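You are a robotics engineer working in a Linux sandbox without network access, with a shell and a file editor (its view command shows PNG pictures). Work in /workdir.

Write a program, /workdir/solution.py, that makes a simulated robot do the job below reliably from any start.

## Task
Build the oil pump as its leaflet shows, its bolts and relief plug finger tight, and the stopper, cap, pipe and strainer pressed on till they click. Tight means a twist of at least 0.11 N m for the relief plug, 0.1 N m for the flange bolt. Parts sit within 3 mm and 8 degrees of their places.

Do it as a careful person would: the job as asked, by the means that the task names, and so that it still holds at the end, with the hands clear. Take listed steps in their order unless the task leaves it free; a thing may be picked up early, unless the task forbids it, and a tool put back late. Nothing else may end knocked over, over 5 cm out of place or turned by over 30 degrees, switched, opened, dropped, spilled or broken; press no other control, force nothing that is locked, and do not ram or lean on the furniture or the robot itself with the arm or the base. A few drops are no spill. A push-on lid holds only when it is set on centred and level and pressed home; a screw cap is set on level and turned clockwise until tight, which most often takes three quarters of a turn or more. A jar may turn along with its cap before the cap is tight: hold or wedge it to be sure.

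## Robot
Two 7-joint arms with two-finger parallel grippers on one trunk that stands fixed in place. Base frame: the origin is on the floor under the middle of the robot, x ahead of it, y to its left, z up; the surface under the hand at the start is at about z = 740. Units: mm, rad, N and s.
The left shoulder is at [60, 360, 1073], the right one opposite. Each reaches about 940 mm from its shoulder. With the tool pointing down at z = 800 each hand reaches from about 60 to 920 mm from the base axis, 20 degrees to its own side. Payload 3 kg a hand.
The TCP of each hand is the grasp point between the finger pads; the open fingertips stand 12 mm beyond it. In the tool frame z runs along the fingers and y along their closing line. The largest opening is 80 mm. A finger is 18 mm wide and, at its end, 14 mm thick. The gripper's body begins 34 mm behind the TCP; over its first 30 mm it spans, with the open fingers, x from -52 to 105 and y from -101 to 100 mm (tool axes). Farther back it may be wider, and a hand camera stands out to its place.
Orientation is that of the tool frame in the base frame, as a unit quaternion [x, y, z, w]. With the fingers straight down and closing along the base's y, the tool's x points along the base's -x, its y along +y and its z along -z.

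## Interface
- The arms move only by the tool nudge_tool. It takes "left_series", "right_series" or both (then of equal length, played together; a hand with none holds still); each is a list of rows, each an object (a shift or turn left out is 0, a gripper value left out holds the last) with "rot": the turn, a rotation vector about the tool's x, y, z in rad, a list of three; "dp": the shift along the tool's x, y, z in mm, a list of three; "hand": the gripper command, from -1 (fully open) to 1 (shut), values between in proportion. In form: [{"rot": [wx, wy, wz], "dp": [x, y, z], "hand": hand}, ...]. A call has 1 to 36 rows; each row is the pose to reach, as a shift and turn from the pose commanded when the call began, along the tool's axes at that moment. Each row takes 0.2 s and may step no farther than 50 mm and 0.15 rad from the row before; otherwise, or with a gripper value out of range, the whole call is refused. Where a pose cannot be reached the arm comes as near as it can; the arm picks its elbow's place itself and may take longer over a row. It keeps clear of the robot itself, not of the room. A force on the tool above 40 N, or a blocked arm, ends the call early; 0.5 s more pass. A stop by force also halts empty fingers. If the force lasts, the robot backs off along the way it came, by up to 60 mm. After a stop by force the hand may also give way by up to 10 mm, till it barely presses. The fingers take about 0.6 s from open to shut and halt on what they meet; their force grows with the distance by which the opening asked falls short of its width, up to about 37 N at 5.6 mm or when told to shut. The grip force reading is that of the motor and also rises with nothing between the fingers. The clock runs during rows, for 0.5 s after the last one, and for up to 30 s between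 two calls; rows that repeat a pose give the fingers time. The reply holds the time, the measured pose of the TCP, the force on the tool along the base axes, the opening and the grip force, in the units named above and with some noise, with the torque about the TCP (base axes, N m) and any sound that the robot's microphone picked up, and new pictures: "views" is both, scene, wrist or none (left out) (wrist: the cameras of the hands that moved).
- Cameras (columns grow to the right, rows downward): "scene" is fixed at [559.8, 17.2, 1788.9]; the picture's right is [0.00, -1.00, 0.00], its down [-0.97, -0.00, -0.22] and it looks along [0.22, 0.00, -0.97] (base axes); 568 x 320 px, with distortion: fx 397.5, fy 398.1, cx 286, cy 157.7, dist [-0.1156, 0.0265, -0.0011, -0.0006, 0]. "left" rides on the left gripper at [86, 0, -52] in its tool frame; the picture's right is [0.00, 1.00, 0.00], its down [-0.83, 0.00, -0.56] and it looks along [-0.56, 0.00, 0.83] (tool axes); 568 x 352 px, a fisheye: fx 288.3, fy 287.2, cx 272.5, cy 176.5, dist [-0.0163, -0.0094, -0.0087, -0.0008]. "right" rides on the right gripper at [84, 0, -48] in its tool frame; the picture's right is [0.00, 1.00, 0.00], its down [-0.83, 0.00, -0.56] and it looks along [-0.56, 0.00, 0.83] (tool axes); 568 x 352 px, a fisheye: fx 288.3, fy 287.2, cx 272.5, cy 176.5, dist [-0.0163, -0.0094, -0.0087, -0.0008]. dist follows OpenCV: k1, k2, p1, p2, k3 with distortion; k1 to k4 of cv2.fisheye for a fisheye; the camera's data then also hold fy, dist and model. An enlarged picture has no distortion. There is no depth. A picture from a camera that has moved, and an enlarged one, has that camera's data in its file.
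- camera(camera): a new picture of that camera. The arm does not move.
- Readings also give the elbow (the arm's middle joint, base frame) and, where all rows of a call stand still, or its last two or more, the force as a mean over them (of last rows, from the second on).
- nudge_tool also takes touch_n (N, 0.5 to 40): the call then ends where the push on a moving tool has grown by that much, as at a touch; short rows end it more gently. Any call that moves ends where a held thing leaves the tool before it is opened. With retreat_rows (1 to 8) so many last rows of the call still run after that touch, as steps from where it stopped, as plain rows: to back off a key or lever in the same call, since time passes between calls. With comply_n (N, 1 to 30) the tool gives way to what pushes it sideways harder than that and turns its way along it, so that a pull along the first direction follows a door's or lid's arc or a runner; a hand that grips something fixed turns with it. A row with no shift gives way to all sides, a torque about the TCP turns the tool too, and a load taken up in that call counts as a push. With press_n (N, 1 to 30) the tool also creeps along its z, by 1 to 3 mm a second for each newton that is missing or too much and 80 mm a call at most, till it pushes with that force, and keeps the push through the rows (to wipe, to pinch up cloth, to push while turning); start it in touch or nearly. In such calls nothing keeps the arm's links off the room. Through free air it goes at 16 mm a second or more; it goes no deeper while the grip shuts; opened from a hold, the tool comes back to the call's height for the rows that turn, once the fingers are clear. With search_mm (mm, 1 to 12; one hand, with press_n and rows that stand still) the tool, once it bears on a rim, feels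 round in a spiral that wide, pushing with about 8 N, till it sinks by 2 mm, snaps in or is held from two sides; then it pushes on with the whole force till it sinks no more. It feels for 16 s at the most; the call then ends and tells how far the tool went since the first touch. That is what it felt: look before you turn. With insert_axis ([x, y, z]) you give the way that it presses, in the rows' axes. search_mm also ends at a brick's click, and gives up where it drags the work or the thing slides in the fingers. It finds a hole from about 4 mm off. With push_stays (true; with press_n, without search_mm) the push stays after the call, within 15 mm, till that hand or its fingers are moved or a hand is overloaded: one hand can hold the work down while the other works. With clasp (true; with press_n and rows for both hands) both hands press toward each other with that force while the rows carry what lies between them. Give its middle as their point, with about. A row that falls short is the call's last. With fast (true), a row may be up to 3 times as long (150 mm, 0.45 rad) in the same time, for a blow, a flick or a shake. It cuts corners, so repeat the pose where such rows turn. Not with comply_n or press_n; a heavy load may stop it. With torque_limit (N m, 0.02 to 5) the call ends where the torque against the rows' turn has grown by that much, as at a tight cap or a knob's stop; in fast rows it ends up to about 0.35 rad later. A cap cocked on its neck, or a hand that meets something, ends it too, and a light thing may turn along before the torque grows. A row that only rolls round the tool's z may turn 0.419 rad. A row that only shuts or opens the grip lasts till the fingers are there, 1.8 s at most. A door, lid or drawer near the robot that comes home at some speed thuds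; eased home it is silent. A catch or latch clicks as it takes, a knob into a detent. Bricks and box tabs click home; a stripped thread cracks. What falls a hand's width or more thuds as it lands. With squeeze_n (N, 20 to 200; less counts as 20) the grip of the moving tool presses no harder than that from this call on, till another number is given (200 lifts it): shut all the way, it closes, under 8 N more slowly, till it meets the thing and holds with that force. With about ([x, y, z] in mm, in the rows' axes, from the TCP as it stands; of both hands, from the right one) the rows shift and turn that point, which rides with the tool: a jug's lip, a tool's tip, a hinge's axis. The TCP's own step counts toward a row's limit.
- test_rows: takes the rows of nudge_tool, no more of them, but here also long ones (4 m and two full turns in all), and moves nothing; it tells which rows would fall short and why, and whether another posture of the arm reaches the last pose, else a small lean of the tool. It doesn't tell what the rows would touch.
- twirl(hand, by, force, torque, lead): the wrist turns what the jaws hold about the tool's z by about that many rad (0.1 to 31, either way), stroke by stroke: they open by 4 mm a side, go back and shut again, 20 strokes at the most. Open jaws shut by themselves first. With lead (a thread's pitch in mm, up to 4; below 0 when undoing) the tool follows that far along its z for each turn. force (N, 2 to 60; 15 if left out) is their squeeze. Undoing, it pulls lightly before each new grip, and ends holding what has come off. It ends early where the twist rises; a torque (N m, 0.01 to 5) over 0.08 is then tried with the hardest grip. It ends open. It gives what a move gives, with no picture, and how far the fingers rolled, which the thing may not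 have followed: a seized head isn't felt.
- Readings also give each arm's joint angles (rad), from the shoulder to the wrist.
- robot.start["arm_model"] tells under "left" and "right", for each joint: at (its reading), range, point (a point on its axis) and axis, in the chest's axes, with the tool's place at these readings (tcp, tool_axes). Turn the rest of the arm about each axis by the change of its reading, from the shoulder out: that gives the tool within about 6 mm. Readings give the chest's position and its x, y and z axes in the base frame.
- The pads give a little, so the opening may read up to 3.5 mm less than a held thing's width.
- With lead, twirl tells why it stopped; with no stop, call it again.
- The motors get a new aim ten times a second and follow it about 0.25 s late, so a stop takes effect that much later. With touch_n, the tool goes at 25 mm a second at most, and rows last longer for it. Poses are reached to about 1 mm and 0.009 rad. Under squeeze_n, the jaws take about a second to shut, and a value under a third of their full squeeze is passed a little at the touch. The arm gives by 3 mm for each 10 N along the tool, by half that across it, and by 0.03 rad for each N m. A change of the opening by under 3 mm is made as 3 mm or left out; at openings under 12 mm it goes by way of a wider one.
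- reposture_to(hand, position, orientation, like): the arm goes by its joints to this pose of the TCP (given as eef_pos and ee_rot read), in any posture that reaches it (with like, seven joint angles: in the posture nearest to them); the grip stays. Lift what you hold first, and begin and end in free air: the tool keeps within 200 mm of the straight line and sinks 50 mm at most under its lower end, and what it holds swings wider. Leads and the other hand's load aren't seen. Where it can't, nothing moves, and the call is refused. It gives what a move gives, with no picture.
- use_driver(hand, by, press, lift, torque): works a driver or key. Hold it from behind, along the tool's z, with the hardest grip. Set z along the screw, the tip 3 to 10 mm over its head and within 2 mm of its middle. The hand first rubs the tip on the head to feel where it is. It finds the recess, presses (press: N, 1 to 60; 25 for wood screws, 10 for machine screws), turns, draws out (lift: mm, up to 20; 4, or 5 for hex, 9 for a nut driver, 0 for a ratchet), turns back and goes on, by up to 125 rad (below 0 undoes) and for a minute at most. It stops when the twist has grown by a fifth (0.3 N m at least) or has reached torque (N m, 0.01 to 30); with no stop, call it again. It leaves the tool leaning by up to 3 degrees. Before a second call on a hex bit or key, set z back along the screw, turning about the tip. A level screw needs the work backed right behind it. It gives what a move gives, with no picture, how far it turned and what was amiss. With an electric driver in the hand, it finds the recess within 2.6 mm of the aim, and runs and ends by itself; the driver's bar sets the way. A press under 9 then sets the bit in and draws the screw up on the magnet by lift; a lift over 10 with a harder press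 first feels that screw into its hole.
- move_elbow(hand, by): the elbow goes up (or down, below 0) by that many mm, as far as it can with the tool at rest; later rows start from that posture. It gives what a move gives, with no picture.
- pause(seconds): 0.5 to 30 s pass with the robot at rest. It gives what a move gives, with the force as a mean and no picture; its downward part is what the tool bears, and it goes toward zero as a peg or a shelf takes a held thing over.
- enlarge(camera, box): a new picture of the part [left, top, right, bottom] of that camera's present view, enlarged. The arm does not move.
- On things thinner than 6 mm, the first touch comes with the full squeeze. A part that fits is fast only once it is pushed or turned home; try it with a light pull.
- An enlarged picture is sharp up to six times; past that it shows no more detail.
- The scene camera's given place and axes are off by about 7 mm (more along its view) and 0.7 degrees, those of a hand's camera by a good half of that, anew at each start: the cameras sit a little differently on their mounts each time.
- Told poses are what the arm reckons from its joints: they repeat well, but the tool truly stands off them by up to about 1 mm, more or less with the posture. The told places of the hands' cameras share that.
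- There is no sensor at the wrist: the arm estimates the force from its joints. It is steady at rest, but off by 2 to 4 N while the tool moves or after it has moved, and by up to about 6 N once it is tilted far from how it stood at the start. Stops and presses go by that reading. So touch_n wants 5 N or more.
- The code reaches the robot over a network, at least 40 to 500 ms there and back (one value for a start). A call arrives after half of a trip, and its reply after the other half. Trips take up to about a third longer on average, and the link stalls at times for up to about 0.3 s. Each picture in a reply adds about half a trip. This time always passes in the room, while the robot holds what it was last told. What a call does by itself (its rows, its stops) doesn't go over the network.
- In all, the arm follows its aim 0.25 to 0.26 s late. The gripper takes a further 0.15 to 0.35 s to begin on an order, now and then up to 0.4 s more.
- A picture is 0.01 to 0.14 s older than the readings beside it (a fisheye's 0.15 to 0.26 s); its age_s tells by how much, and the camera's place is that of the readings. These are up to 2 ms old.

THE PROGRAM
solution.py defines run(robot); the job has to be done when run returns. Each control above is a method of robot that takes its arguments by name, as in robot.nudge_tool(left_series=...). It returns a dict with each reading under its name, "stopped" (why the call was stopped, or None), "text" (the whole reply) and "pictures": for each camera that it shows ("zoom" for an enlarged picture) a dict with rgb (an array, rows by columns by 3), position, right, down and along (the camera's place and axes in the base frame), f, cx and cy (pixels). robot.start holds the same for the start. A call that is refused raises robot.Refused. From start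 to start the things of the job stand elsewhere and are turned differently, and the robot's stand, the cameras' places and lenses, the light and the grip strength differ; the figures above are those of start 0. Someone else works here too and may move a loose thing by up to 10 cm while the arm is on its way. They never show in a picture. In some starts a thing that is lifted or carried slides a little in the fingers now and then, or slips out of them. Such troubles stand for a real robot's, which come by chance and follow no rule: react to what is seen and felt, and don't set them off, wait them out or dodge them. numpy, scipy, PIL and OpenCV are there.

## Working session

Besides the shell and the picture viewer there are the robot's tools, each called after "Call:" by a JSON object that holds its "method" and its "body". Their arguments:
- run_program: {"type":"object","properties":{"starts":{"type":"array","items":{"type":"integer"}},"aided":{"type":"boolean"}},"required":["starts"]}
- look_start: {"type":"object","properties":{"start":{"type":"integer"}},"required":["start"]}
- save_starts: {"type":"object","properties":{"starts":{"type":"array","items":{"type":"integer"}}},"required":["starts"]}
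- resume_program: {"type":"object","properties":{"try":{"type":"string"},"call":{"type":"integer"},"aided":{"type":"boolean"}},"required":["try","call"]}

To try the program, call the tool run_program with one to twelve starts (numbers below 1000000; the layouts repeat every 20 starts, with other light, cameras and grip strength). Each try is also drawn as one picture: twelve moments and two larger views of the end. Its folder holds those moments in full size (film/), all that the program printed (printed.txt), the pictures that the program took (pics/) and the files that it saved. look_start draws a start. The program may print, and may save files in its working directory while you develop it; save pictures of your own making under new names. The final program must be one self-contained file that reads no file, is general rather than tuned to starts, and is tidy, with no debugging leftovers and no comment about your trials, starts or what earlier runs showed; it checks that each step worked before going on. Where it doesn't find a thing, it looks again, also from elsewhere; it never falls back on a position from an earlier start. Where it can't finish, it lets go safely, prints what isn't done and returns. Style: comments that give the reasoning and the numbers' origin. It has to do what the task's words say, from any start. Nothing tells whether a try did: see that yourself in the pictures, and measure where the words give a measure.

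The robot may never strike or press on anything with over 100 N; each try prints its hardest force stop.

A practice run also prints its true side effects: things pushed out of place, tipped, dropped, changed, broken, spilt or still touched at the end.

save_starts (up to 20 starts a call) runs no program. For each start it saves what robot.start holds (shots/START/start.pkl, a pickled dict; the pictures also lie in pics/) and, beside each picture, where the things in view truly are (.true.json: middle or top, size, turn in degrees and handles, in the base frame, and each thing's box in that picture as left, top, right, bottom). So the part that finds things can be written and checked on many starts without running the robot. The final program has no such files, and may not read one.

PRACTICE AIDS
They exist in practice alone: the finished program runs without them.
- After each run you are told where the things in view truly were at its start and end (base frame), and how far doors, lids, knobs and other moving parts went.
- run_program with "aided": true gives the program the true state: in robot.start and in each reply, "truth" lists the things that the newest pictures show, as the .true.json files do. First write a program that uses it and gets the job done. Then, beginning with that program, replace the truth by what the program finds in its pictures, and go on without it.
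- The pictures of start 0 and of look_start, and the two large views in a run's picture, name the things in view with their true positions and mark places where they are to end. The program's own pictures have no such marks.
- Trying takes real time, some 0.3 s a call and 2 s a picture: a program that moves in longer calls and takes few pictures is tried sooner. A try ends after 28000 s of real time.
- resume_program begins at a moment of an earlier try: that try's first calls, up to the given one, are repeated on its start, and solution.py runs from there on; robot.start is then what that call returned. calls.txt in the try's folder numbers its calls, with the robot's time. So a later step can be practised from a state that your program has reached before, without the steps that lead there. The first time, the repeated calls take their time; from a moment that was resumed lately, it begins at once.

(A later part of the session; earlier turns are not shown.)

Call:
{"method": "run_program", "body": {"starts": [82,83,84,85,86,87,88,89,90,91,92,93], "aided": true}}

```text
start 82: the program ran to its end; ended at 371 s after 200 calls; force stops 0; side effects: none; picture: runs/029_start82/film.png
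truly, at the start (base frame, mm): long shafted gear middle [835.0, 239.0, 802.0], turned -90.0 degrees; short shafted gear middle [835.0, 317.0, 782.0], turned -90.0 degrees; dowel pin middle [775.0, 344.0, 770.0], turned -90.0 degrees; dowel pin middle [720.0, 344.0, 770.0], turned -90.0 degrees; relief plunger middle [775.0, 240.0, 771.0], turned -90.0 degrees; relief spring middle [775.0, 292.0, 771.0], turned -90.0 degrees; pump gasket middle [695.0, -168.0, 761.0], turned -90.0 degrees; pump cover middle [835.0, -168.0, 765.0], turned -90.0 degrees; shaft collar middle [850.0, -272.0, 757.0], turned -90.0 degrees; drive sprocket middle [780.0, -295.0, 757.0], turned -90.0 degrees; relief plug middle [775.0, 395.0, 770.0], turned -90.0 degrees; flange bolt middle [720.0, 240.0, 773.0], turned -90.0 degrees; flange bolt middle [720.0, 292.0, 773.0], turned -90.0 degrees; flange bolt middle [668.0, 240.0, 773.0], turned -90.0 degrees; flange bolt middle [668.0, 292.0, 773.0], turned -90.0 degrees; outlet stopper middle [720.0, 395.0, 768.0], turned -90.0 degrees
truly, at the end (base frame, mm): long shafted gear middle [780.0, 67.0, 816.0], turned -88.0 degrees; short shafted gear middle [780.0, 31.0, 796.0], turned -90.0 degrees; dowel pin middle [775.0, 344.0, 770.0], turned -90.0 degrees; dowel pin middle [720.0, 344.0, 770.0], turned -90.0 degrees; relief plunger middle [775.0, 240.0, 771.0], turned -90.0 degrees; relief spring middle [775.0, 292.0, 771.0], turned -90.0 degrees; pump gasket middle [780.0, 51.0, 803.0], turned -90.0 degrees; pump cover middle [780.0, 50.0, 817.0], turned -90.0 degrees; shaft collar middle [850.0, -272.0, 757.0], turned -90.0 degrees; drive sprocket middle [780.0, -295.0, 757.0], turned -90.0 degrees; relief plug middle [775.0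, 395.0, 770.0], turned -90.0 degrees; flange bolt middle [720.0, 240.0, 773.0], turned -90.0 degrees; flange bolt middle [720.0, 292.0, 773.0], turned -90.0 degrees; flange bolt middle [668.0, 240.0, 773.0], turned -90.0 degrees; flange bolt middle [668.0, 292.0, 773.0], turned -90.0 degrees; outlet stopper middle [720.0, 395.0, 768.0], turned -90.0 degrees
Trying again: the cover slipped out of the fingers.

start 83: the program ran to its end; ended at 410 s after 239 calls; force stops 0; side effects: none; picture: runs/029_start83/film.png
truly, at the start (base frame, mm): long shafted gear middle [835.0, 239.0, 802.0], turned -90.0 degrees; short shafted gear middle [835.0, 317.0, 782.0], turned -90.0 degrees; dowel pin middle [775.0, 344.0, 770.0], turned -90.0 degrees; dowel pin middle [720.0, 344.0, 770.0], turned -90.0 degrees; relief plunger middle [775.0, 240.0, 771.0], turned -90.0 degrees; relief spring middle [775.0, 292.0, 771.0], turned -90.0 degrees; pump gasket middle [695.0, -168.0, 761.0], turned -90.0 degrees; pump cover middle [835.0, -168.0, 765.0], turned -90.0 degrees; shaft collar middle [850.0, -272.0, 757.0], turned -90.0 degrees; drive sprocket middle [780.0, -295.0, 757.0], turned -90.0 degrees; relief plug middle [775.0, 395.0, 770.0], turned -90.0 degrees; flange bolt middle [720.0, 240.0, 773.0], turned -90.0 degrees; flange bolt middle [720.0, 292.0, 773.0], turned -90.0 degrees; flange bolt middle [668.0, 240.0, 773.0], turned -90.0 degrees; flange bolt middle [668.0, 292.0, 773.0], turned -90.0 degrees; outlet stopper middle [720.0, 395.0, 768.0], turned -90.0 degrees
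truly, at the end (base frame, mm): long shafted gear middle [780.0, 67.0, 816.0], turned -103.0 degrees; short shafted gear middle [780.0, 31.0, 796.0], turned -79.0 degrees; dowel pin middle [775.0, 344.0, 770.0], turned -90.0 degrees; dowel pin middle [720.0, 344.0, 770.0], turned -90.0 degrees; relief plunger middle [775.0, 240.0, 771.0], turned -90.0 degrees; relief spring middle [775.0, 292.0, 771.0], turned -90.0 degrees; pump gasket middle [781.0, 51.0, 803.0], turned -90.0 degrees; pump cover middle [780.0, 49.0, 817.0], turned -91.0 degrees; shaft collar middle [850.0, -272.0, 757.0], turned -90.0 degrees; drive sprocket middle [780.0, -295.0, 757.0], turned -90.0 degrees; relief plug middle [775.0, 395.0, 770.0], turned -90.0 degrees; flange bolt middle [720.0, 240.0, 773.0], turned -90.0 degrees; flange bolt middle [720.0, 292.0, 773.0], turned -90.0 degrees; flange bolt middle [668.0, 240.0, 773.0], turned -90.0 degrees; flange bolt middle [668.0, 292.0, 773.0], turned -90.0 degrees; outlet stopper middle [720.0, 395.0, 768.0], turned -90.0 degrees
Trying again: the cover slipped out of the fingers.
Trying again: the cover had to be laid down for a better grip.

start 84: the program ran to its end; ended at 405 s after 256 calls; force stops 0; side effects: none; picture: runs/029_start84/film.png
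truly, at the start (base frame, mm): long shafted gear middle [835.0, 239.0, 802.0], turned -90.0 degrees; short shafted gear middle [835.0, 317.0, 782.0], turned -90.0 degrees; dowel pin middle [775.0, 344.0, 770.0], turned -90.0 degrees; dowel pin middle [720.0, 344.0, 770.0], turned -90.0 degrees; relief plunger middle [775.0, 240.0, 771.0], turned -90.0 degrees; relief spring middle [775.0, 292.0, 771.0], turned -90.0 degrees; pump gasket middle [695.0, -168.0, 761.0], turned -90.0 degrees; pump cover middle [835.0, -168.0, 765.0], turned -90.0 degrees; shaft collar middle [850.0, -272.0, 757.0], turned -90.0 degrees; drive sprocket middle [780.0, -295.0, 757.0], turned -90.0 degrees; relief plug middle [775.0, 395.0, 770.0], turned -90.0 degrees; flange bolt middle [720.0, 240.0, 773.0], turned -90.0 degrees; flange bolt middle [720.0, 292.0, 773.0], turned -90.0 degrees; flange bolt middle [668.0, 240.0, 773.0], turned -90.0 degrees; flange bolt middle [668.0, 292.0, 773.0], turned -90.0 degrees; outlet stopper middle [720.0, 395.0, 768.0], turned -90.0 degrees
truly, at the end (base frame, mm): long shafted gear middle [780.0, 67.0, 816.0], turned -85.0 degrees; short shafted gear middle [780.0, 31.0, 796.0], turned -93.0 degrees; dowel pin middle [775.0, 344.0, 770.0], turned -90.0 degrees; dowel pin middle [720.0, 344.0, 770.0], turned -90.0 degrees; relief plunger middle [775.0, 240.0, 771.0], turned -90.0 degrees; relief spring middle [775.0, 292.0, 771.0], turned -90.0 degrees; pump gasket middle [784.0, 50.0, 803.0], turned -90.0 degrees; pump cover middle [780.0, 50.0, 817.0], turned -91.0 degrees; shaft collar middle [850.0, -272.0, 757.0], turned -90.0 degrees; drive sprocket middle [780.0, -295.0, 757.0], turned -90.0 degrees; relief plug middle [775.0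, 395.0, 770.0], turned -90.0 degrees; flange bolt middle [720.0, 240.0, 773.0], turned -90.0 degrees; flange bolt middle [720.0, 292.0, 773.0], turned -90.0 degrees; flange bolt middle [668.0, 240.0, 773.0], turned -90.0 degrees; flange bolt middle [668.0, 292.0, 773.0], turned -90.0 degrees; outlet stopper middle [720.0, 395.0, 768.0], turned -90.0 degrees
Trying again: the cover slipped out of the fingers.
Trying again: the cover had to be laid down for a better grip.

start 85: the program ran to its end; ended at 1675 s after 871 calls; force stops 0; side effects: none; picture: runs/029_start85/film.png
truly, at the start (base frame, mm): long shafted gear middle [835.0, 239.0, 802.0], turned -90.0 degrees; short shafted gear middle [835.0, 317.0, 782.0], turned -90.0 degrees; dowel pin middle [775.0, 344.0, 770.0], turned -90.0 degrees; dowel pin middle [720.0, 344.0, 770.0], turned -90.0 degrees; relief plunger middle [775.0, 240.0, 771.0], turned -90.0 degrees; relief spring middle [775.0, 292.0, 771.0], turned -90.0 degrees; pump gasket middle [695.0, -168.0, 761.0], turned -90.0 degrees; pump cover middle [835.0, -168.0, 765.0], turned -90.0 degrees; shaft collar middle [850.0, -272.0, 757.0], turned -90.0 degrees; drive sprocket middle [780.0, -295.0, 757.0], turned -90.0 degrees; relief plug middle [775.0, 395.0, 770.0], turned -90.0 degrees; flange bolt middle [720.0, 240.0, 773.0], turned -90.0 degrees; flange bolt middle [720.0, 292.0, 773.0], turned -90.0 degrees; flange bolt middle [668.0, 240.0, 773.0], turned -90.0 degrees; flange bolt middle [668.0, 292.0, 773.0], turned -90.0 degrees; outlet stopper middle [720.0, 395.0, 768.0], turned -90.0 degrees
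truly, at the end (base frame, mm): long shafted gear middle [780.0, 67.0, 816.0], turned -97.0 degrees; short shafted gear middle [780.0, 30.0, 796.0], turned -81.0 degrees; dowel pin middle [775.0, 343.0, 770.0], turned -90.0 degrees; dowel pin middle [720.0, 344.0, 770.0], turned -90.0 degrees; relief plunger middle [775.0, 239.0, 771.0], turned -90.0 degrees; relief spring middle [775.0, 291.0, 771.0], turned -90.0 degrees; pump gasket middle [792.0, 45.0, 803.0], turned -77.0 degrees; pump cover middle [800.0, -171.0, 765.0], turned -86.0 degrees; shaft collar middle [850.0, -273.0, 757.0], turned -90.0 degrees; drive sprocket middle [780.0, -296.0, 757.0], turned -90.0 degrees; relief plug middle [775.0, 394.0, 770.0], turned -90.0 degrees; flange bolt middle [720.0, 240.0, 773.0], turned -90.0 degrees; flange bolt middle [720.0, 292.0, 773.0], turned -90.0 degrees; flange bolt middle [668.0, 240.0, 773.0], turned -90.0 degrees; flange bolt middle [668.0, 292.0, 773.0], turned -90.0 degrees; outlet stopper middle [720.0, 395.0, 768.0], turned -90.0 degrees
Trying again: the cover slipped out of the fingers.
Trying again: the cover had to be laid down for a better grip.
Trying again: the cover won't go in.
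Trying again: the cover won't go in.
Trying again: the cover won't go in.
Trying again: the cover won't go in.
Trying again: the cover had to be laid down for a better grip.
Trying again: the cover won't go in.
Trying again: the cover won't go in.
Trying again: the cover won't go in.
Trying again: the cover won't go in.
Trying again: the cover won't go in.
Trying again: the cover won't go in.
Trying again: the cover won't go in.
FAILED cover the cover is nowhere to be seen

start 86: the program ran to its end; ended at 436 s after 250 calls; force stops 0; side effects: none; picture: runs/029_start86/film.png
truly, at the start (base frame, mm): long shafted gear middle [835.0, 240.0, 802.0], turned -90.0 degrees; short shafted gear middle [835.0, 318.0, 782.0], turned -90.0 degrees; dowel pin middle [775.0, 344.0, 770.0], turned -90.0 degrees; dowel pin middle [720.0, 344.0, 770.0], turned -90.0 degrees; relief plunger middle [775.0, 240.0, 771.0], turned -90.0 degrees; relief spring middle [775.0, 292.0, 771.0], turned -90.0 degrees; pump gasket middle [695.0, -168.0, 761.0], turned -90.0 degrees; pump cover middle [835.0, -168.0, 765.0], turned -90.0 degrees; shaft collar middle [850.0, -272.0, 757.0], turned -90.0 degrees; drive sprocket middle [780.0, -295.0, 757.0], turned -90.0 degrees; relief plug middle [775.0, 395.0, 770.0], turned -90.0 degrees; flange bolt middle [720.0, 240.0, 773.0], turned -90.0 degrees; flange bolt middle [720.0, 292.0, 773.0], turned -90.0 degrees; flange bolt middle [668.0, 240.0, 773.0], turned -90.0 degrees; flange bolt middle [668.0, 292.0, 773.0], turned -90.0 degrees; outlet stopper middle [720.0, 395.0, 768.0], turned -90.0 degrees
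truly, at the end (base frame, mm): long shafted gear middle [780.0, 67.0, 816.0], turned -88.0 degrees; short shafted gear middle [780.0, 31.0, 796.0], turned -90.0 degrees; dowel pin middle [775.0, 344.0, 770.0], turned -90.0 degrees; dowel pin middle [720.0, 344.0, 770.0], turned -90.0 degrees; relief plunger middle [775.0, 240.0, 771.0], turned -90.0 degrees; relief spring middle [775.0, 292.0, 771.0], turned -90.0 degrees; pump gasket middle [783.0, 50.0, 803.0], turned -90.0 degrees; pump cover middle [780.0, 50.0, 817.0], turned -90.0 degrees; shaft collar middle [850.0, -272.0, 757.0], turned -90.0 degrees; drive sprocket middle [780.0, -295.0, 757.0], turned -90.0 degrees; relief plug middle [775.0, 395.0, 770.0], turned -90.0 degrees; flange bolt middle [720.0, 240.0, 773.0], turned -90.0 degrees; flange bolt middle [720.0, 292.0, 773.0], turned -90.0 degrees; flange bolt middle [668.0, 240.0, 773.0], turned -90.0 degrees; flange bolt middle [668.0, 292.0, 773.0], turned -90.0 degrees; outlet stopper middle [720.0, 395.0, 768.0], turned -90.0 degrees
Trying again: the cover slipped out of the fingers.
Trying again: the cover had to be laid down for a better grip.

start 87: the program ran to its end; ended at 1755 s after 883 calls; force stops 1, the hardest at 40 N; side effects: none; picture: runs/029_start87/film.png
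truly, at the start (base frame, mm): long shafted gear middle [835.0, 240.0, 802.0], turned -90.0 degrees; short shafted gear middle [835.0, 318.0, 782.0], turned -90.0 degrees; dowel pin middle [775.0, 344.0, 770.0], turned -90.0 degrees; dowel pin middle [720.0, 344.0, 770.0], turned -90.0 degrees; relief plunger middle [775.0, 240.0, 771.0], turned -90.0 degrees; relief spring middle [775.0, 292.0, 771.0], turned -90.0 degrees; pump gasket middle [695.0, -168.0, 761.0], turned -90.0 degrees; pump cover middle [835.0, -168.0, 765.0], turned -90.0 degrees; shaft collar middle [850.0, -272.0, 757.0], turned -90.0 degrees; drive sprocket middle [780.0, -295.0, 757.0], turned -90.0 degrees; relief plug middle [775.0, 395.0, 770.0], turned -90.0 degrees; flange bolt middle [720.0, 240.0, 773.0], turned -90.0 degrees; flange bolt middle [720.0, 292.0, 773.0], turned -90.0 degrees; flange bolt middle [668.0, 240.0, 773.0], turned -90.0 degrees; flange bolt middle [668.0, 292.0, 773.0], turned -90.0 degrees; outlet stopper middle [720.0, 395.0, 768.0], turned -90.0 degrees
truly, at the end (base frame, mm): long shafted gear middle [780.0, 67.0, 816.0], turned -79.0 degrees; short shafted gear middle [780.0, 31.0, 796.0], turned -99.0 degrees; dowel pin middle [775.0, 344.0, 770.0], turned -90.0 degrees; dowel pin middle [720.0, 344.0, 770.0], turned -90.0 degrees; relief plunger middle [775.0, 240.0, 771.0], turned -90.0 degrees; relief spring middle [775.0, 292.0, 771.0], turned -90.0 degrees; pump gasket middle [793.0, 46.0, 803.0], turned -86.0 degrees; pump cover middle [851.0, -167.0, 765.0], turned -88.0 degrees; shaft collar middle [850.0, -272.0, 757.0], turned -90.0 degrees; drive sprocket middle [780.0, -295.0, 757.0], turned -90.0 degrees; relief plug middle [775.0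, 395.0, 770.0], turned -90.0 degrees; flange bolt middle [720.0, 240.0, 773.0], turned -90.0 degrees; flange bolt middle [720.0, 292.0, 773.0], turned -90.0 degrees; flange bolt middle [668.0, 240.0, 773.0], turned -90.0 degrees; flange bolt middle [668.0, 292.0, 773.0], turned -90.0 degrees; outlet stopper middle [720.0, 395.0, 768.0], turned -90.0 degrees
Trying again: the cover slipped out of the fingers.
Trying again: the cover had to be laid down for a better grip.
Trying again: the cover won't go in.
Trying again: the cover won't go in.
Trying again: the cover won't go in.
Trying again: the cover won't go in.
Trying again: the cover won't go in.
Trying again: the cover won't go in.
Trying again: the cover won't go in.
Trying again: the cover won't go in.
Trying again: the cover won't go in.
Trying again: the cover won't go in.
Trying again: the cover won't go in.
Trying again: the cover won't go in.
FAILED cover the cover is nowhere to be seen

start 88: the program ran to its end; ended at 406 s after 266 calls; force stops 0; side effects: none; picture: runs/029_start88/film.png
truly, at the start (base frame, mm): long shafted gear middle [835.0, 239.0, 802.0], turned -90.0 degrees; short shafted gear middle [835.0, 317.0, 782.0], turned -90.0 degrees; dowel pin middle [775.0, 344.0, 770.0], turned -90.0 degrees; dowel pin middle [720.0, 344.0, 770.0], turned -90.0 degrees; relief plunger middle [775.0, 240.0, 771.0], turned -90.0 degrees; relief spring middle [775.0, 292.0, 771.0], turned -90.0 degrees; pump gasket middle [695.0, -168.0, 761.0], turned -90.0 degrees; pump cover middle [835.0, -168.0, 765.0], turned -90.0 degrees; shaft collar middle [850.0, -272.0, 757.0], turned -90.0 degrees; drive sprocket middle [780.0, -295.0, 757.0], turned -90.0 degrees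; relief plug middle [775.0, 395.0, 770.0], turned -90.0 degrees; flange bolt middle [720.0, 240.0, 773.0], turned -90.0 degrees; flange bolt middle [720.0, 292.0, 773.0], turned -90.0 degrees; flange bolt middle [668.0, 240.0, 773.0], turned -90.0 degrees; flange bolt middle [668.0, 292.0, 773.0], turned -90.0 degrees; outlet stopper middle [720.0, 395.0, 768.0], turned -90.0 degrees
truly, at the end (base frame, mm): long shafted gear middle [780.0, 67.0, 816.0], turned -96.0 degrees; short shafted gear middle [780.0, 31.0, 796.0], turned -85.0 degrees; dowel pin middle [775.0, 344.0, 770.0], turned -90.0 degrees; dowel pin middle [720.0, 344.0, 770.0], turned -90.0 degrees; relief plunger middle [775.0, 240.0, 771.0], turned -90.0 degrees; relief spring middle [775.0, 292.0, 771.0], turned -90.0 degrees; pump gasket middle [784.0, 54.0, 803.0], turned -88.0 degrees; pump cover middle [780.0, 50.0, 817.0], turned -89.0 degrees; shaft collar middle [850.0, -272.0, 757.0], turned -90.0 degrees; drive sprocket middle [780.0, -295.0, 757.0], turned -90.0 degrees; relief plug middle [775.0, 395.0, 770.0], turned -90.0 degrees; flange bolt middle [720.0, 240.0, 773.0], turned -90.0 degrees; flange bolt middle [720.0, 292.0, 773.0], turned -90.0 degrees; flange bolt middle [668.0, 240.0, 773.0], turned -90.0 degrees; flange bolt middle [668.0, 292.0, 773.0], turned -90.0 degrees; outlet stopper middle [720.0, 395.0, 768.0], turned -90.0 degrees
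Trying again: the cover slipped out of the fingers.
Trying again: the cover had to be laid down for a better grip.

start 89: the program ran to its end; ended at 906 s after 415 calls; force stops 0; side effects: none; picture: runs/029_start89/film.png
truly, at the start (base frame, mm): long shafted gear middle [835.0, 239.0, 802.0], turned -90.0 degrees; short shafted gear middle [835.0, 317.0, 782.0], turned -90.0 degrees; dowel pin middle [775.0, 344.0, 770.0], turned -90.0 degrees; dowel pin middle [720.0, 344.0, 770.0], turned -90.0 degrees; relief plunger middle [775.0, 240.0, 771.0], turned -90.0 degrees; relief spring middle [775.0, 292.0, 771.0], turned -90.0 degrees; pump gasket middle [695.0, -168.0, 761.0], turned -90.0 degrees; pump cover middle [835.0, -168.0, 765.0], turned -90.0 degrees; shaft collar middle [850.0, -272.0, 757.0], turned -90.0 degrees; drive sprocket middle [780.0, -295.0, 757.0], turned -90.0 degrees; relief plug middle [775.0, 395.0, 770.0], turned -90.0 degrees; flange bolt middle [720.0, 240.0, 773.0], turned -90.0 degrees; flange bolt middle [720.0, 292.0, 773.0], turned -90.0 degrees; flange bolt middle [668.0, 240.0, 773.0], turned -90.0 degrees; flange bolt middle [668.0, 292.0, 773.0], turned -90.0 degrees; outlet stopper middle [720.0, 395.0, 768.0], turned -90.0 degrees
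truly, at the end (base frame, mm): long shafted gear middle [780.0, 67.0, 816.0], turned -88.0 degrees; short shafted gear middle [780.0, 31.0, 796.0], turned -90.0 degrees; dowel pin middle [775.0, 344.0, 770.0], turned -90.0 degrees; dowel pin middle [720.0, 344.0, 770.0], turned -90.0 degrees; relief plunger middle [775.0, 240.0, 771.0], turned -90.0 degrees; relief spring middle [775.0, 292.0, 771.0], turned -90.0 degrees; pump gasket middle [784.0, 49.0, 803.0], turned -91.0 degrees; pump cover middle [781.0, 50.0, 817.0], turned -91.0 degrees; shaft collar middle [850.0, -272.0, 757.0], turned -90.0 degrees; drive sprocket middle [780.0, -295.0, 757.0], turned -90.0 degrees; relief plug middle [775.0, 395.0, 770.0], turned -90.0 degrees; flange bolt middle [720.0, 240.0, 773.0], turned -90.0 degrees; flange bolt middle [720.0, 292.0, 773.0], turned -90.0 degrees; flange bolt middle [668.0, 240.0, 773.0], turned -90.0 degrees; flange bolt middle [668.0, 292.0, 773.0], turned -90.0 degrees; outlet stopper middle [720.0, 395.0, 768.0], turned -90.0 degrees
Trying again: the cover slipped out of the fingers.
Trying again: the cover had to be laid down for a better grip.

start 90: the program ran to its end; ended at 743 s after 451 calls; force stops 0; side effects: none; picture: runs/029_start90/film.png
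truly, at the start (base frame, mm): long shafted gear middle [835.0, 239.0, 802.0], turned -90.0 degrees; short shafted gear middle [835.0, 317.0, 782.0], turned -90.0 degrees; dowel pin middle [775.0, 344.0, 770.0], turned -90.0 degrees; dowel pin middle [720.0, 344.0, 770.0], turned -90.0 degrees; relief plunger middle [775.0, 240.0, 771.0], turned -90.0 degrees; relief spring middle [775.0, 292.0, 771.0], turned -90.0 degrees; pump gasket middle [695.0, -168.0, 761.0], turned -90.0 degrees; pump cover middle [835.0, -168.0, 765.0], turned -90.0 degrees; shaft collar middle [850.0, -272.0, 757.0], turned -90.0 degrees; drive sprocket middle [780.0, -295.0, 757.0], turned -90.0 degrees; relief plug middle [775.0, 395.0, 770.0], turned -90.0 degrees; flange bolt middle [720.0, 240.0, 773.0], turned -90.0 degrees; flange bolt middle [720.0, 292.0, 773.0], turned -90.0 degrees; flange bolt middle [668.0, 240.0, 773.0], turned -90.0 degrees; flange bolt middle [668.0, 292.0, 773.0], turned -90.0 degrees; outlet stopper middle [720.0, 395.0, 768.0], turned -90.0 degrees
truly, at the end (base frame, mm): long shafted gear middle [780.0, 67.0, 816.0], turned -79.0 degrees; short shafted gear middle [780.0, 31.0, 796.0], turned -98.0 degrees; dowel pin middle [775.0, 344.0, 770.0], turned -90.0 degrees; dowel pin middle [720.0, 344.0, 770.0], turned -90.0 degrees; relief plunger middle [775.0, 240.0, 771.0], turned -90.0 degrees; relief spring middle [775.0, 292.0, 771.0], turned -90.0 degrees; pump gasket middle [787.0, 51.0, 803.0], turned -90.0 degrees; pump cover middle [835.0, -168.0, 765.0], turned -90.0 degrees; shaft collar middle [850.0, -272.0, 757.0], turned -90.0 degrees; drive sprocket middle [780.0, -295.0, 757.0], turned -90.0 degrees; relief plug middle [775.0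, 395.0, 770.0], turned -90.0 degrees; flange bolt middle [720.0, 240.0, 773.0], turned -90.0 degrees; flange bolt middle [720.0, 292.0, 773.0], turned -90.0 degrees; flange bolt middle [668.0, 240.0, 773.0], turned -90.0 degrees; flange bolt middle [668.0, 292.0, 773.0], turned -90.0 degrees; outlet stopper middle [720.0, 395.0, 768.0], turned -90.0 degrees
Trying again: the gasket slipped out of the fingers.
Trying again: the gasket lies where no hand can take it.
Trying again: the gasket lies where no hand can take it.
Trying again: the gasket lies where no hand can take it.
Trying again: the gasket lies where no hand can take it.
Trying again: the gasket lies where no hand can take it.
Trying again: the gasket lies where no hand can take it.
Trying again: the gasket lies where no hand can take it.
Trying again: the gasket lies where no hand can take it.
Trying again: the gasket lies where no hand can take it.
Trying again: the gasket lies where no hand can take it.
Trying again: the gasket lies where no hand can take it.
Trying again: the gasket lies where no hand can take it.
Trying again: the gasket lies where no hand can take it.
FAILED gasket the gasket lies where no hand can take it

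start 91: the program ran to its end; ended at 252 s after 167 calls; force stops 0; side effects: none; picture: runs/029_start91/film.png
truly, at the start (base frame, mm): long shafted gear middle [835.0, 240.0, 802.0], turned -90.0 degrees; short shafted gear middle [835.0, 318.0, 782.0], turned -90.0 degrees; dowel pin middle [775.0, 344.0, 770.0], turned -90.0 degrees; dowel pin middle [720.0, 344.0, 770.0], turned -90.0 degrees; relief plunger middle [775.0, 240.0, 771.0], turned -90.0 degrees; relief spring middle [775.0, 292.0, 771.0], turned -90.0 degrees; pump gasket middle [695.0, -168.0, 761.0], turned -90.0 degrees; pump cover middle [835.0, -168.0, 765.0], turned -90.0 degrees; shaft collar middle [850.0, -272.0, 757.0], turned -90.0 degrees; drive sprocket middle [780.0, -295.0, 757.0], turned -90.0 degrees; relief plug middle [775.0, 395.0, 770.0], turned -90.0 degrees; flange bolt middle [720.0, 240.0, 773.0], turned -90.0 degrees; flange bolt middle [720.0, 292.0, 773.0], turned -90.0 degrees; flange bolt middle [668.0, 240.0, 773.0], turned -90.0 degrees; flange bolt middle [668.0, 292.0, 773.0], turned -90.0 degrees; outlet stopper middle [720.0, 395.0, 768.0], turned -90.0 degrees
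truly, at the end (base frame, mm): long shafted gear middle [780.0, 68.0, 816.0], turned -114.0 degrees; short shafted gear middle [780.0, 32.0, 796.0], turned -104.0 degrees; dowel pin middle [775.0, 344.0, 770.0], turned -90.0 degrees; dowel pin middle [720.0, 344.0, 770.0], turned -90.0 degrees; relief plunger middle [775.0, 240.0, 771.0], turned -90.0 degrees; relief spring middle [775.0, 292.0, 771.0], turned -90.0 degrees; pump gasket middle [794.0, 55.0, 803.0], turned -87.0 degrees; pump cover middle [689.0, 51.0, 791.0], turned -105.0 degrees; shaft collar middle [850.0, -272.0, 757.0], turned -90.0 degrees; drive sprocket middle [780.0, -295.0, 757.0], turned -90.0 degrees; relief plug middle [775.0, 395.0, 770.0], turned -90.0 degrees; flange bolt middle [720.0, 240.0, 773.0], turned -90.0 degrees; flange bolt middle [720.0, 292.0, 773.0], turned -90.0 degrees; flange bolt middle [668.0, 240.0, 773.0], turned -90.0 degrees; flange bolt middle [668.0, 292.0, 773.0], turned -90.0 degrees; outlet stopper middle [720.0, 395.0, 768.0], turned -90.0 degrees
Trying again: the cover slipped out of the fingers.
FAILED cover the gasket has come off the pump again

start 92: the program ran to its end; ended at 1630 s after 878 calls; force stops 2, the hardest at 40 N; side effects: none; picture: runs/029_start92/film.png
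truly, at the start (base frame, mm): long shafted gear middle [835.0, 239.0, 802.0], turned -90.0 degrees; short shafted gear middle [835.0, 317.0, 782.0], turned -90.0 degrees; dowel pin middle [775.0, 344.0, 770.0], turned -90.0 degrees; dowel pin middle [720.0, 344.0, 770.0], turned -90.0 degrees; relief plunger middle [775.0, 240.0, 771.0], turned -90.0 degrees; relief spring middle [775.0, 292.0, 771.0], turned -90.0 degrees; pump gasket middle [695.0, -168.0, 761.0], turned -90.0 degrees; pump cover middle [835.0, -168.0, 765.0], turned -90.0 degrees; shaft collar middle [850.0, -272.0, 757.0], turned -90.0 degrees; drive sprocket middle [780.0, -295.0, 757.0], turned -90.0 degrees; relief plug middle [775.0, 395.0, 770.0], turned -90.0 degrees; flange bolt middle [720.0, 240.0, 773.0], turned -90.0 degrees; flange bolt middle [720.0, 292.0, 773.0], turned -90.0 degrees; flange bolt middle [668.0, 240.0, 773.0], turned -90.0 degrees; flange bolt middle [668.0, 292.0, 773.0], turned -90.0 degrees; outlet stopper middle [720.0, 395.0, 768.0], turned -90.0 degrees
truly, at the end (base frame, mm): long shafted gear middle [779.0, 67.0, 816.0], turned -96.0 degrees; short shafted gear middle [780.0, 31.0, 796.0], turned -89.0 degrees; dowel pin middle [775.0, 344.0, 770.0], turned -90.0 degrees; dowel pin middle [720.0, 344.0, 770.0], turned -90.0 degrees; relief plunger middle [775.0, 240.0, 771.0], turned -90.0 degrees; relief spring middle [775.0, 292.0, 771.0], turned -90.0 degrees; pump gasket middle [782.0, 40.0, 803.0], turned -80.0 degrees; pump cover middle [765.0, 50.0, 854.0], turned -130.0 degrees; shaft collar middle [850.0, -272.0, 757.0], turned -90.0 degrees; drive sprocket middle [780.0, -295.0, 757.0], turned -90.0 degrees; relief plug middle [775.0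, 395.0, 770.0], turned -90.0 degrees; flange bolt middle [720.0, 240.0, 773.0], turned -90.0 degrees; flange bolt middle [720.0, 292.0, 773.0], turned -90.0 degrees; flange bolt middle [668.0, 240.0, 773.0], turned -90.0 degrees; flange bolt middle [668.0, 292.0, 773.0], turned -90.0 degrees; outlet stopper middle [720.0, 395.0, 768.0], turned -90.0 degrees
Trying again: the cover slipped out of the fingers.
Trying again: the cover had to be laid down for a better grip.
Trying again: the cover won't go in.
Trying again: the cover slipped out of the fingers.
Trying again: the cover had to be laid down for a better grip.
Trying again: the cover won't go in.
Trying again: the cover won't go in.
Trying again: the cover isn't in its seat.
Trying again: the cover isn't in its seat.
Trying again: the cover isn't in its seat.
Trying again: the cover isn't in its seat.
Trying again: the cover won't go in.
FAILED cover the cover is nowhere to be seen

start 93: the program ran to its end; ended at 373 s after 236 calls; force stops 0; side effects: none; picture: runs/029_start93/film.png
truly, at the start (base frame, mm): long shafted gear middle [835.0, 239.0, 802.0], turned -90.0 degrees; short shafted gear middle [835.0, 317.0, 782.0], turned -90.0 degrees; dowel pin middle [775.0, 344.0, 770.0], turned -90.0 degrees; dowel pin middle [720.0, 344.0, 770.0], turned -90.0 degrees; relief plunger middle [775.0, 240.0, 771.0], turned -90.0 degrees; relief spring middle [775.0, 292.0, 771.0], turned -90.0 degrees; pump gasket middle [695.0, -168.0, 761.0], turned -90.0 degrees; pump cover middle [835.0, -168.0, 765.0], turned -90.0 degrees; shaft collar middle [850.0, -272.0, 757.0], turned -90.0 degrees; drive sprocket middle [780.0, -295.0, 757.0], turned -90.0 degrees; relief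 plug middle [775.0, 395.0, 770.0], turned -90.0 degrees; flange bolt middle [720.0, 240.0, 773.0], turned -90.0 degrees; flange bolt middle [720.0, 292.0, 773.0], turned -90.0 degrees; flange bolt middle [668.0, 240.0, 773.0], turned -90.0 degrees; flange bolt middle [668.0, 292.0, 773.0], turned -90.0 degrees; outlet stopper middle [720.0, 395.0, 768.0], turned -90.0 degrees
truly, at the end (base frame, mm): long shafted gear middle [780.0, 67.0, 816.0], turned -100.0 degrees; short shafted gear middle [780.0, 31.0, 796.0], turned -85.0 degrees; dowel pin middle [775.0, 344.0, 770.0], turned -90.0 degrees; dowel pin middle [720.0, 344.0, 770.0], turned -90.0 degrees; relief plunger middle [775.0, 240.0, 771.0], turned -90.0 degrees; relief spring middle [775.0, 292.0, 771.0], turned -90.0 degrees; pump gasket middle [796.0, 51.0, 803.0], turned -89.0 degrees; pump cover middle [698.0, 45.0, 794.0], turned -97.0 degrees; shaft collar middle [850.0, -272.0, 757.0], turned -90.0 degrees; drive sprocket middle [780.0, -295.0, 757.0], turned -90.0 degrees; relief plug middle [775.0, 395.0, 770.0], turned -90.0 degrees; flange bolt middle [720.0, 240.0, 773.0], turned -90.0 degrees; flange bolt middle [720.0, 292.0, 773.0], turned -90.0 degrees; flange bolt middle [668.0, 240.0, 773.0], turned -90.0 degrees; flange bolt middle [668.0, 292.0, 773.0], turned -90.0 degrees; outlet stopper middle [720.0, 395.0, 768.0], turned -90.0 degrees
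Trying again: the cover slipped out of the fingers.
Trying again: the cover had to be laid down for a better grip.
Trying again: the cover slipped out of the fingers.
FAILED cover the gasket has come off the pump again
```

```bash
cd /workdir; for f in runs/029*/out.txt; do grep -q "INJECT cover" $f && { echo $f $(grep "INJECT cover" $f | cut -d']' -f2-) ; sed -n '/INJECT cover/,$p' $f | sed '/cover plan/q' | grep "examined\|plan" | cut -c1-150; }; done; echo; sed -n '/gasket plan/,$p' runs/029_start90/out.txt | head -22 | cut -c1-150; sed -n '/INJECT/,$p' runs/029_start93/out.txt | grep -v glance| head -22 | cut -c1-150
```

```text
runs/029_start82/out.txt INJECT cover [-114.9 -0. 39.5] [-84.2 0.6 58.9]
[179 493s]   examined 0.94 [-118.3    0.2  -23.9] 0.56 0.74 [-117.6    0.6  -23.8] 0.0 -29.41 True T[ 0.9 -0.6  1.7] 0 -90.0
[179 494s] cover plan 0 left 0.33 4 [0.  0.  1.6] 11.0 60 True [ 0.  0. 28.] -0.0 4.0
runs/029_start83/out.txt INJECT cover [-114.9 0. 39. ] [-84.5 -0.1 58.1]
[180 528s]   examined 0.91 [-106.8    0.7  -18.4] 5.98 0.81 [-106.1    0.9  -18.2] 5.96 -179.38 True T[-0.4 -1.7  0.7] 6 -90.0
[180 529s] cover plan 0 right 0.36 15 [0.  0.  2.9] 11.0 60 False [  53.9 -218.7  -23.5] -0.43 9.04
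runs/029_start84/out.txt INJECT cover [-91.6 -0. 39.8] [-76.8 -0.4 78.3]
[186 438s]   examined 0.84 [-106.7   -2.8   -0.7] 30.69 0.87 [-106.2   -2.7   -0.7] 31.42 -177.66 True T[-0.1  0.4  0.1] 31 -91.0
[186 439s] cover plan 0 right -1.7 38 [0. 0. 4.] 11.0 60 False [  52.3 -219.5  -21.3] 0.24 6.65
runs/029_start85/out.txt INJECT cover [-91.7 0. 39.9] [-77.6 0.1 78.6]
[185 512s]   examined 0.45 [-77.5  -0.3 -27. ] 0.0 0.85 [-106.8   -2.4    0.3] 33.37 -177.64 True T[-0.5 -0.3 -0.2] 33 -89.0
[185 512s] cover plan 0 right 0.6 38 [0. 0. 4.] 11.0 60 False [  45.7 -218.   -22.5] 1.31 4.64
runs/029_start86/out.txt INJECT cover [-68.7 0. 97.8] [-22.7 -0.1 98.7]
[188 503s]   examined 0.45 [-22.9  -0.5  25. ] 0.0 0.78 [-80.6   3.8   8.1] 55.86 177.6 True T[-0.1 -0.6 -0.7] 56 -91.0
[188 503s] cover plan 0 right 1.41 38 [0. 0. 4.] 11.0 60 False [  38.6 -217.7    7.6] -0.21 38
runs/029_start87/out.txt INJECT cover [-68.7 -0. 98.5] [-22.4 -0.3 100. ]
[196 542s]   examined 0.45 [-22.6  -0.6  25. ] 0.0 0.15 [-40.1   0.7  11. ] 52.77 4.63 True T[-37.1  -2.2 -11.5] 40 -85.0
[202 557s]   examined 0.21 [-78.6  -4.2  25.5] 9.61 0.71 [-94.3  -2.8   3.1] 40.15 -175.87 True T[-1.6  0.1 -1.4] 40 -85.0
[202 558s] cover plan 0 right 5.19 25 [0.  0.  3.7] 11.0 60 False [  38.4 -219.7    3.5] -0.21 25
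runs/029_start88/out.txt INJECT cover [-68.6 -0. 97.6] [-22.3 -0.1 98.9]
[194 404s]   examined 0.45 [-23.1   0.3  25. ] 0.0 0.75 [-86.9  -6.9   4.6] 43.26 -175.23 True T[-0.9  0.1 -0.6] 43 -87.0
[194 405s] cover plan 0 right -4.21 25 [0.  0.  3.7] 11.0 60 False [  31.3 -224.1    4.5] -3.17 25
runs/029_start89/out.txt INJECT cover [-45.7 0. 98.3] [-0.2 -0.3 99.2]
[190 527s]   examined 0.45 [ 0.4 -0.1 25. ] 0.0 0.39 [ 2.9 -0.1 16.3] 0.0 177.13 True T[-70.6   0.4  -3.7] 55 -90.0
[196 549s]   examined 0.23 [-57.7  -1.8  14.9] 4.14 0.15 [-90.3   7.4  26. ] 47.73 154.24 True T[ 13.9  -2.9 -17.7] 55 -90.0
[217 644s]   examined 0.22 [ -6.6 -25.8  -3. ] 9.51 0.19 [ 37.4 -31.9   9.6] 47.93 3.08 True T[-95.4  32.8  -1.4] 55 -90.0
[223 658s]   examined 0.21 [-156.8   78.8   -4.4] 4.89 0.13 [-188.5   72.4  -14.7] 60.65 -179.06 True T[109.3 -72.4  20.6] 55 -90.0
[257 749s]   examined 0.25 [-12.9  42.8 -18.5] 5.68 0.43 [-79.3   0.7   8.4] 55.5 177.75 True T[ 0.9 -0.  -1.5] 55 -90.0
[263 761s]   examined 0.2 [-82.  -34.6  43.8] 14.41 0.11 [-46.9  -2.9  -3.8] 22.41 131.55 True T[-24.    6.9  15.4] 55 -90.0
[345 999s]   examined 0.22 [-58.8 219.   -9.7] 4.76 0.11 [-60.3 221.8  -3.7] 16.05 88.06 True T[  -7.6 -217.9   15.7] 55 -90.0
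[345 999s] cover plan 0 right 0.34 38 [0. 0. 4.] 11.0 60 False [  43.  -218.1    7.6] -0.56 38
runs/029_start91/out.txt INJECT cover [-46. -0. 97.7] [ 0.7 0.1 98.4]
runs/029_start92/out.txt INJECT cover [-22.8 0. 97. ] [ 0.4 -0.2 97.4]
[187 512s]   examined 0.45 [ 0.2  0.2 25. ] 0.0 0.28 [ 5.  -2.4 16. ] 0.0 -1.41 True T[-71.4  35.2  -5.9] 48 -100.0
[205 600s]   examined 0.21 [-62.2  27.9 -28.5] 23.5 0.82 [-75.   35.7   6.1] 47.89 168.14 True T[-0.9 -0.9 -0.2] 48 -100.0
[205 600s] cover plan 0 right -7.52 25 [0.  0.  3.7] 11.0 60 False [  46.8 -217.3    6. ] -0.51 25
runs/029_start93/out.txt INJECT cover [-23.3 -0. 98. ] [ 0.2 0.2 97.6]

[117 330s] gasket plan 0 right 90.5 12 [0.  0.  8.6] 5.0 38 True [0. 0. 7.] 90.0 12.0
[122 336s]   glance 0.8 [1.3 0.8 0. ]
[125 339s]   glance 0.76 [1.4 0.9 0. ]
[125 339s]   both 0.9 [1.1 0.5 0.5] -0.43 T[ 0.4 -0.4  0. ] 0 -90.0
[126 340s]   lower 8 False [ 0.3  0.3 -0.3] [-3.  -0.3  1.9] 47.0
[127 344s]   grip [ 0.3  0.3 -0.1] 37.0 [-3.1 -0.2  2.1]
[132 356s]   in hand 0.31 -3.51 37.0 T[ 1.  -0.6 -3.3] 3 -90.0
[133 359s]   lower 8 True [-0.3  0.5 33.8] [-4.2  3.6  0.1] 31.3
[134 361s]   lower 14 False [0.2 0.5 1.6] [-2.4  2.5  5.3] 0.0
[134 361s] LOST the gasket slipped out of the fingers [0.2 0.5 7.5]
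[138 368s]   pump 0.42 [7.6 0.8 0. ] 0.27
[141 370s]   gauge gasket 0.28 0.28 10.21 0.49 3.07 T[ 6.2 -0.  -8.2] 0 -90.0
[161 447s]   examined 0.61 [5.5 1.2 1.8] 0.74 0.76 [6.8 1.3 2.2] 0.0 52.69 True T[-0.6 -1.3 -0.2] 0 -90.0
[161 448s] LOST the gasket lies where no hand can take it None
[164 454s]   pump 0.11 [-18.8   2.    0. ] -4.67
[167 457s]   gauge gasket 0.25 0.24 0.67 0.27 1.08 T[ 6.1 -0.   1.4] 0 -90.0
[185 539s]   examined 0.66 [5.6 1.5 1.6] 0.66 0.77 [6.8 1.2 2. ] 0.0 27.32 True T[-0.7 -1.2 -0. ] 0 -90.0
[185 540s] LOST the gasket lies where no hand can take it None
[188 546s]   pump 0.16 [ 41.9 -91.3   0. ] 32.15
[191 549s]   gauge gasket 0.28 0.28 -0.3 0.11 0.88 T[ 6.1 -0.   2.3] 0 -90.0
[209 599s]   examined 0.65 [5.6 1.6 1.8] 0.62 0.81 [6.6 1.1 2.4] 0.0 -140.03 True T[-0.4 -1.2 -0.3] 0 -90.0
[209 599s] LOST the gasket lies where no hand can take it None
[223 645s] INJECT cover [-23.3  -0.   98. ] [ 0.2  0.2 97.6]
[225 646s] LOST the cover slipped out of the fingers [  0.5  -0.2 120.2]
[228 649s]   pump 0.73 [15.4  1.7  2.2] 0.68
[234 660s] FAILED cover Traceback (most recent call last):
  File "solution.py", line 1792, in dev_run
    job.mount(part)
    ~~~~~~~~~^^^^^^
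  File "solution.py", line 1671, in mount
    self.retrieve(part, trouble.near)
    ~~~~~~~~~~~~~^^^^^^^^^^^^^^^^^^^^
  File "solution.py", line 1659, in retrieve
    self.follow_pump()
    ~~~~~~~~~~~~~~~~^^
  File "solution.py", line 1145, in follow_pump
    raise RuntimeError(f"the {lid.name} has come off the pump again")
RuntimeError: the gasket has come off the pump again

[234 660s] END
```

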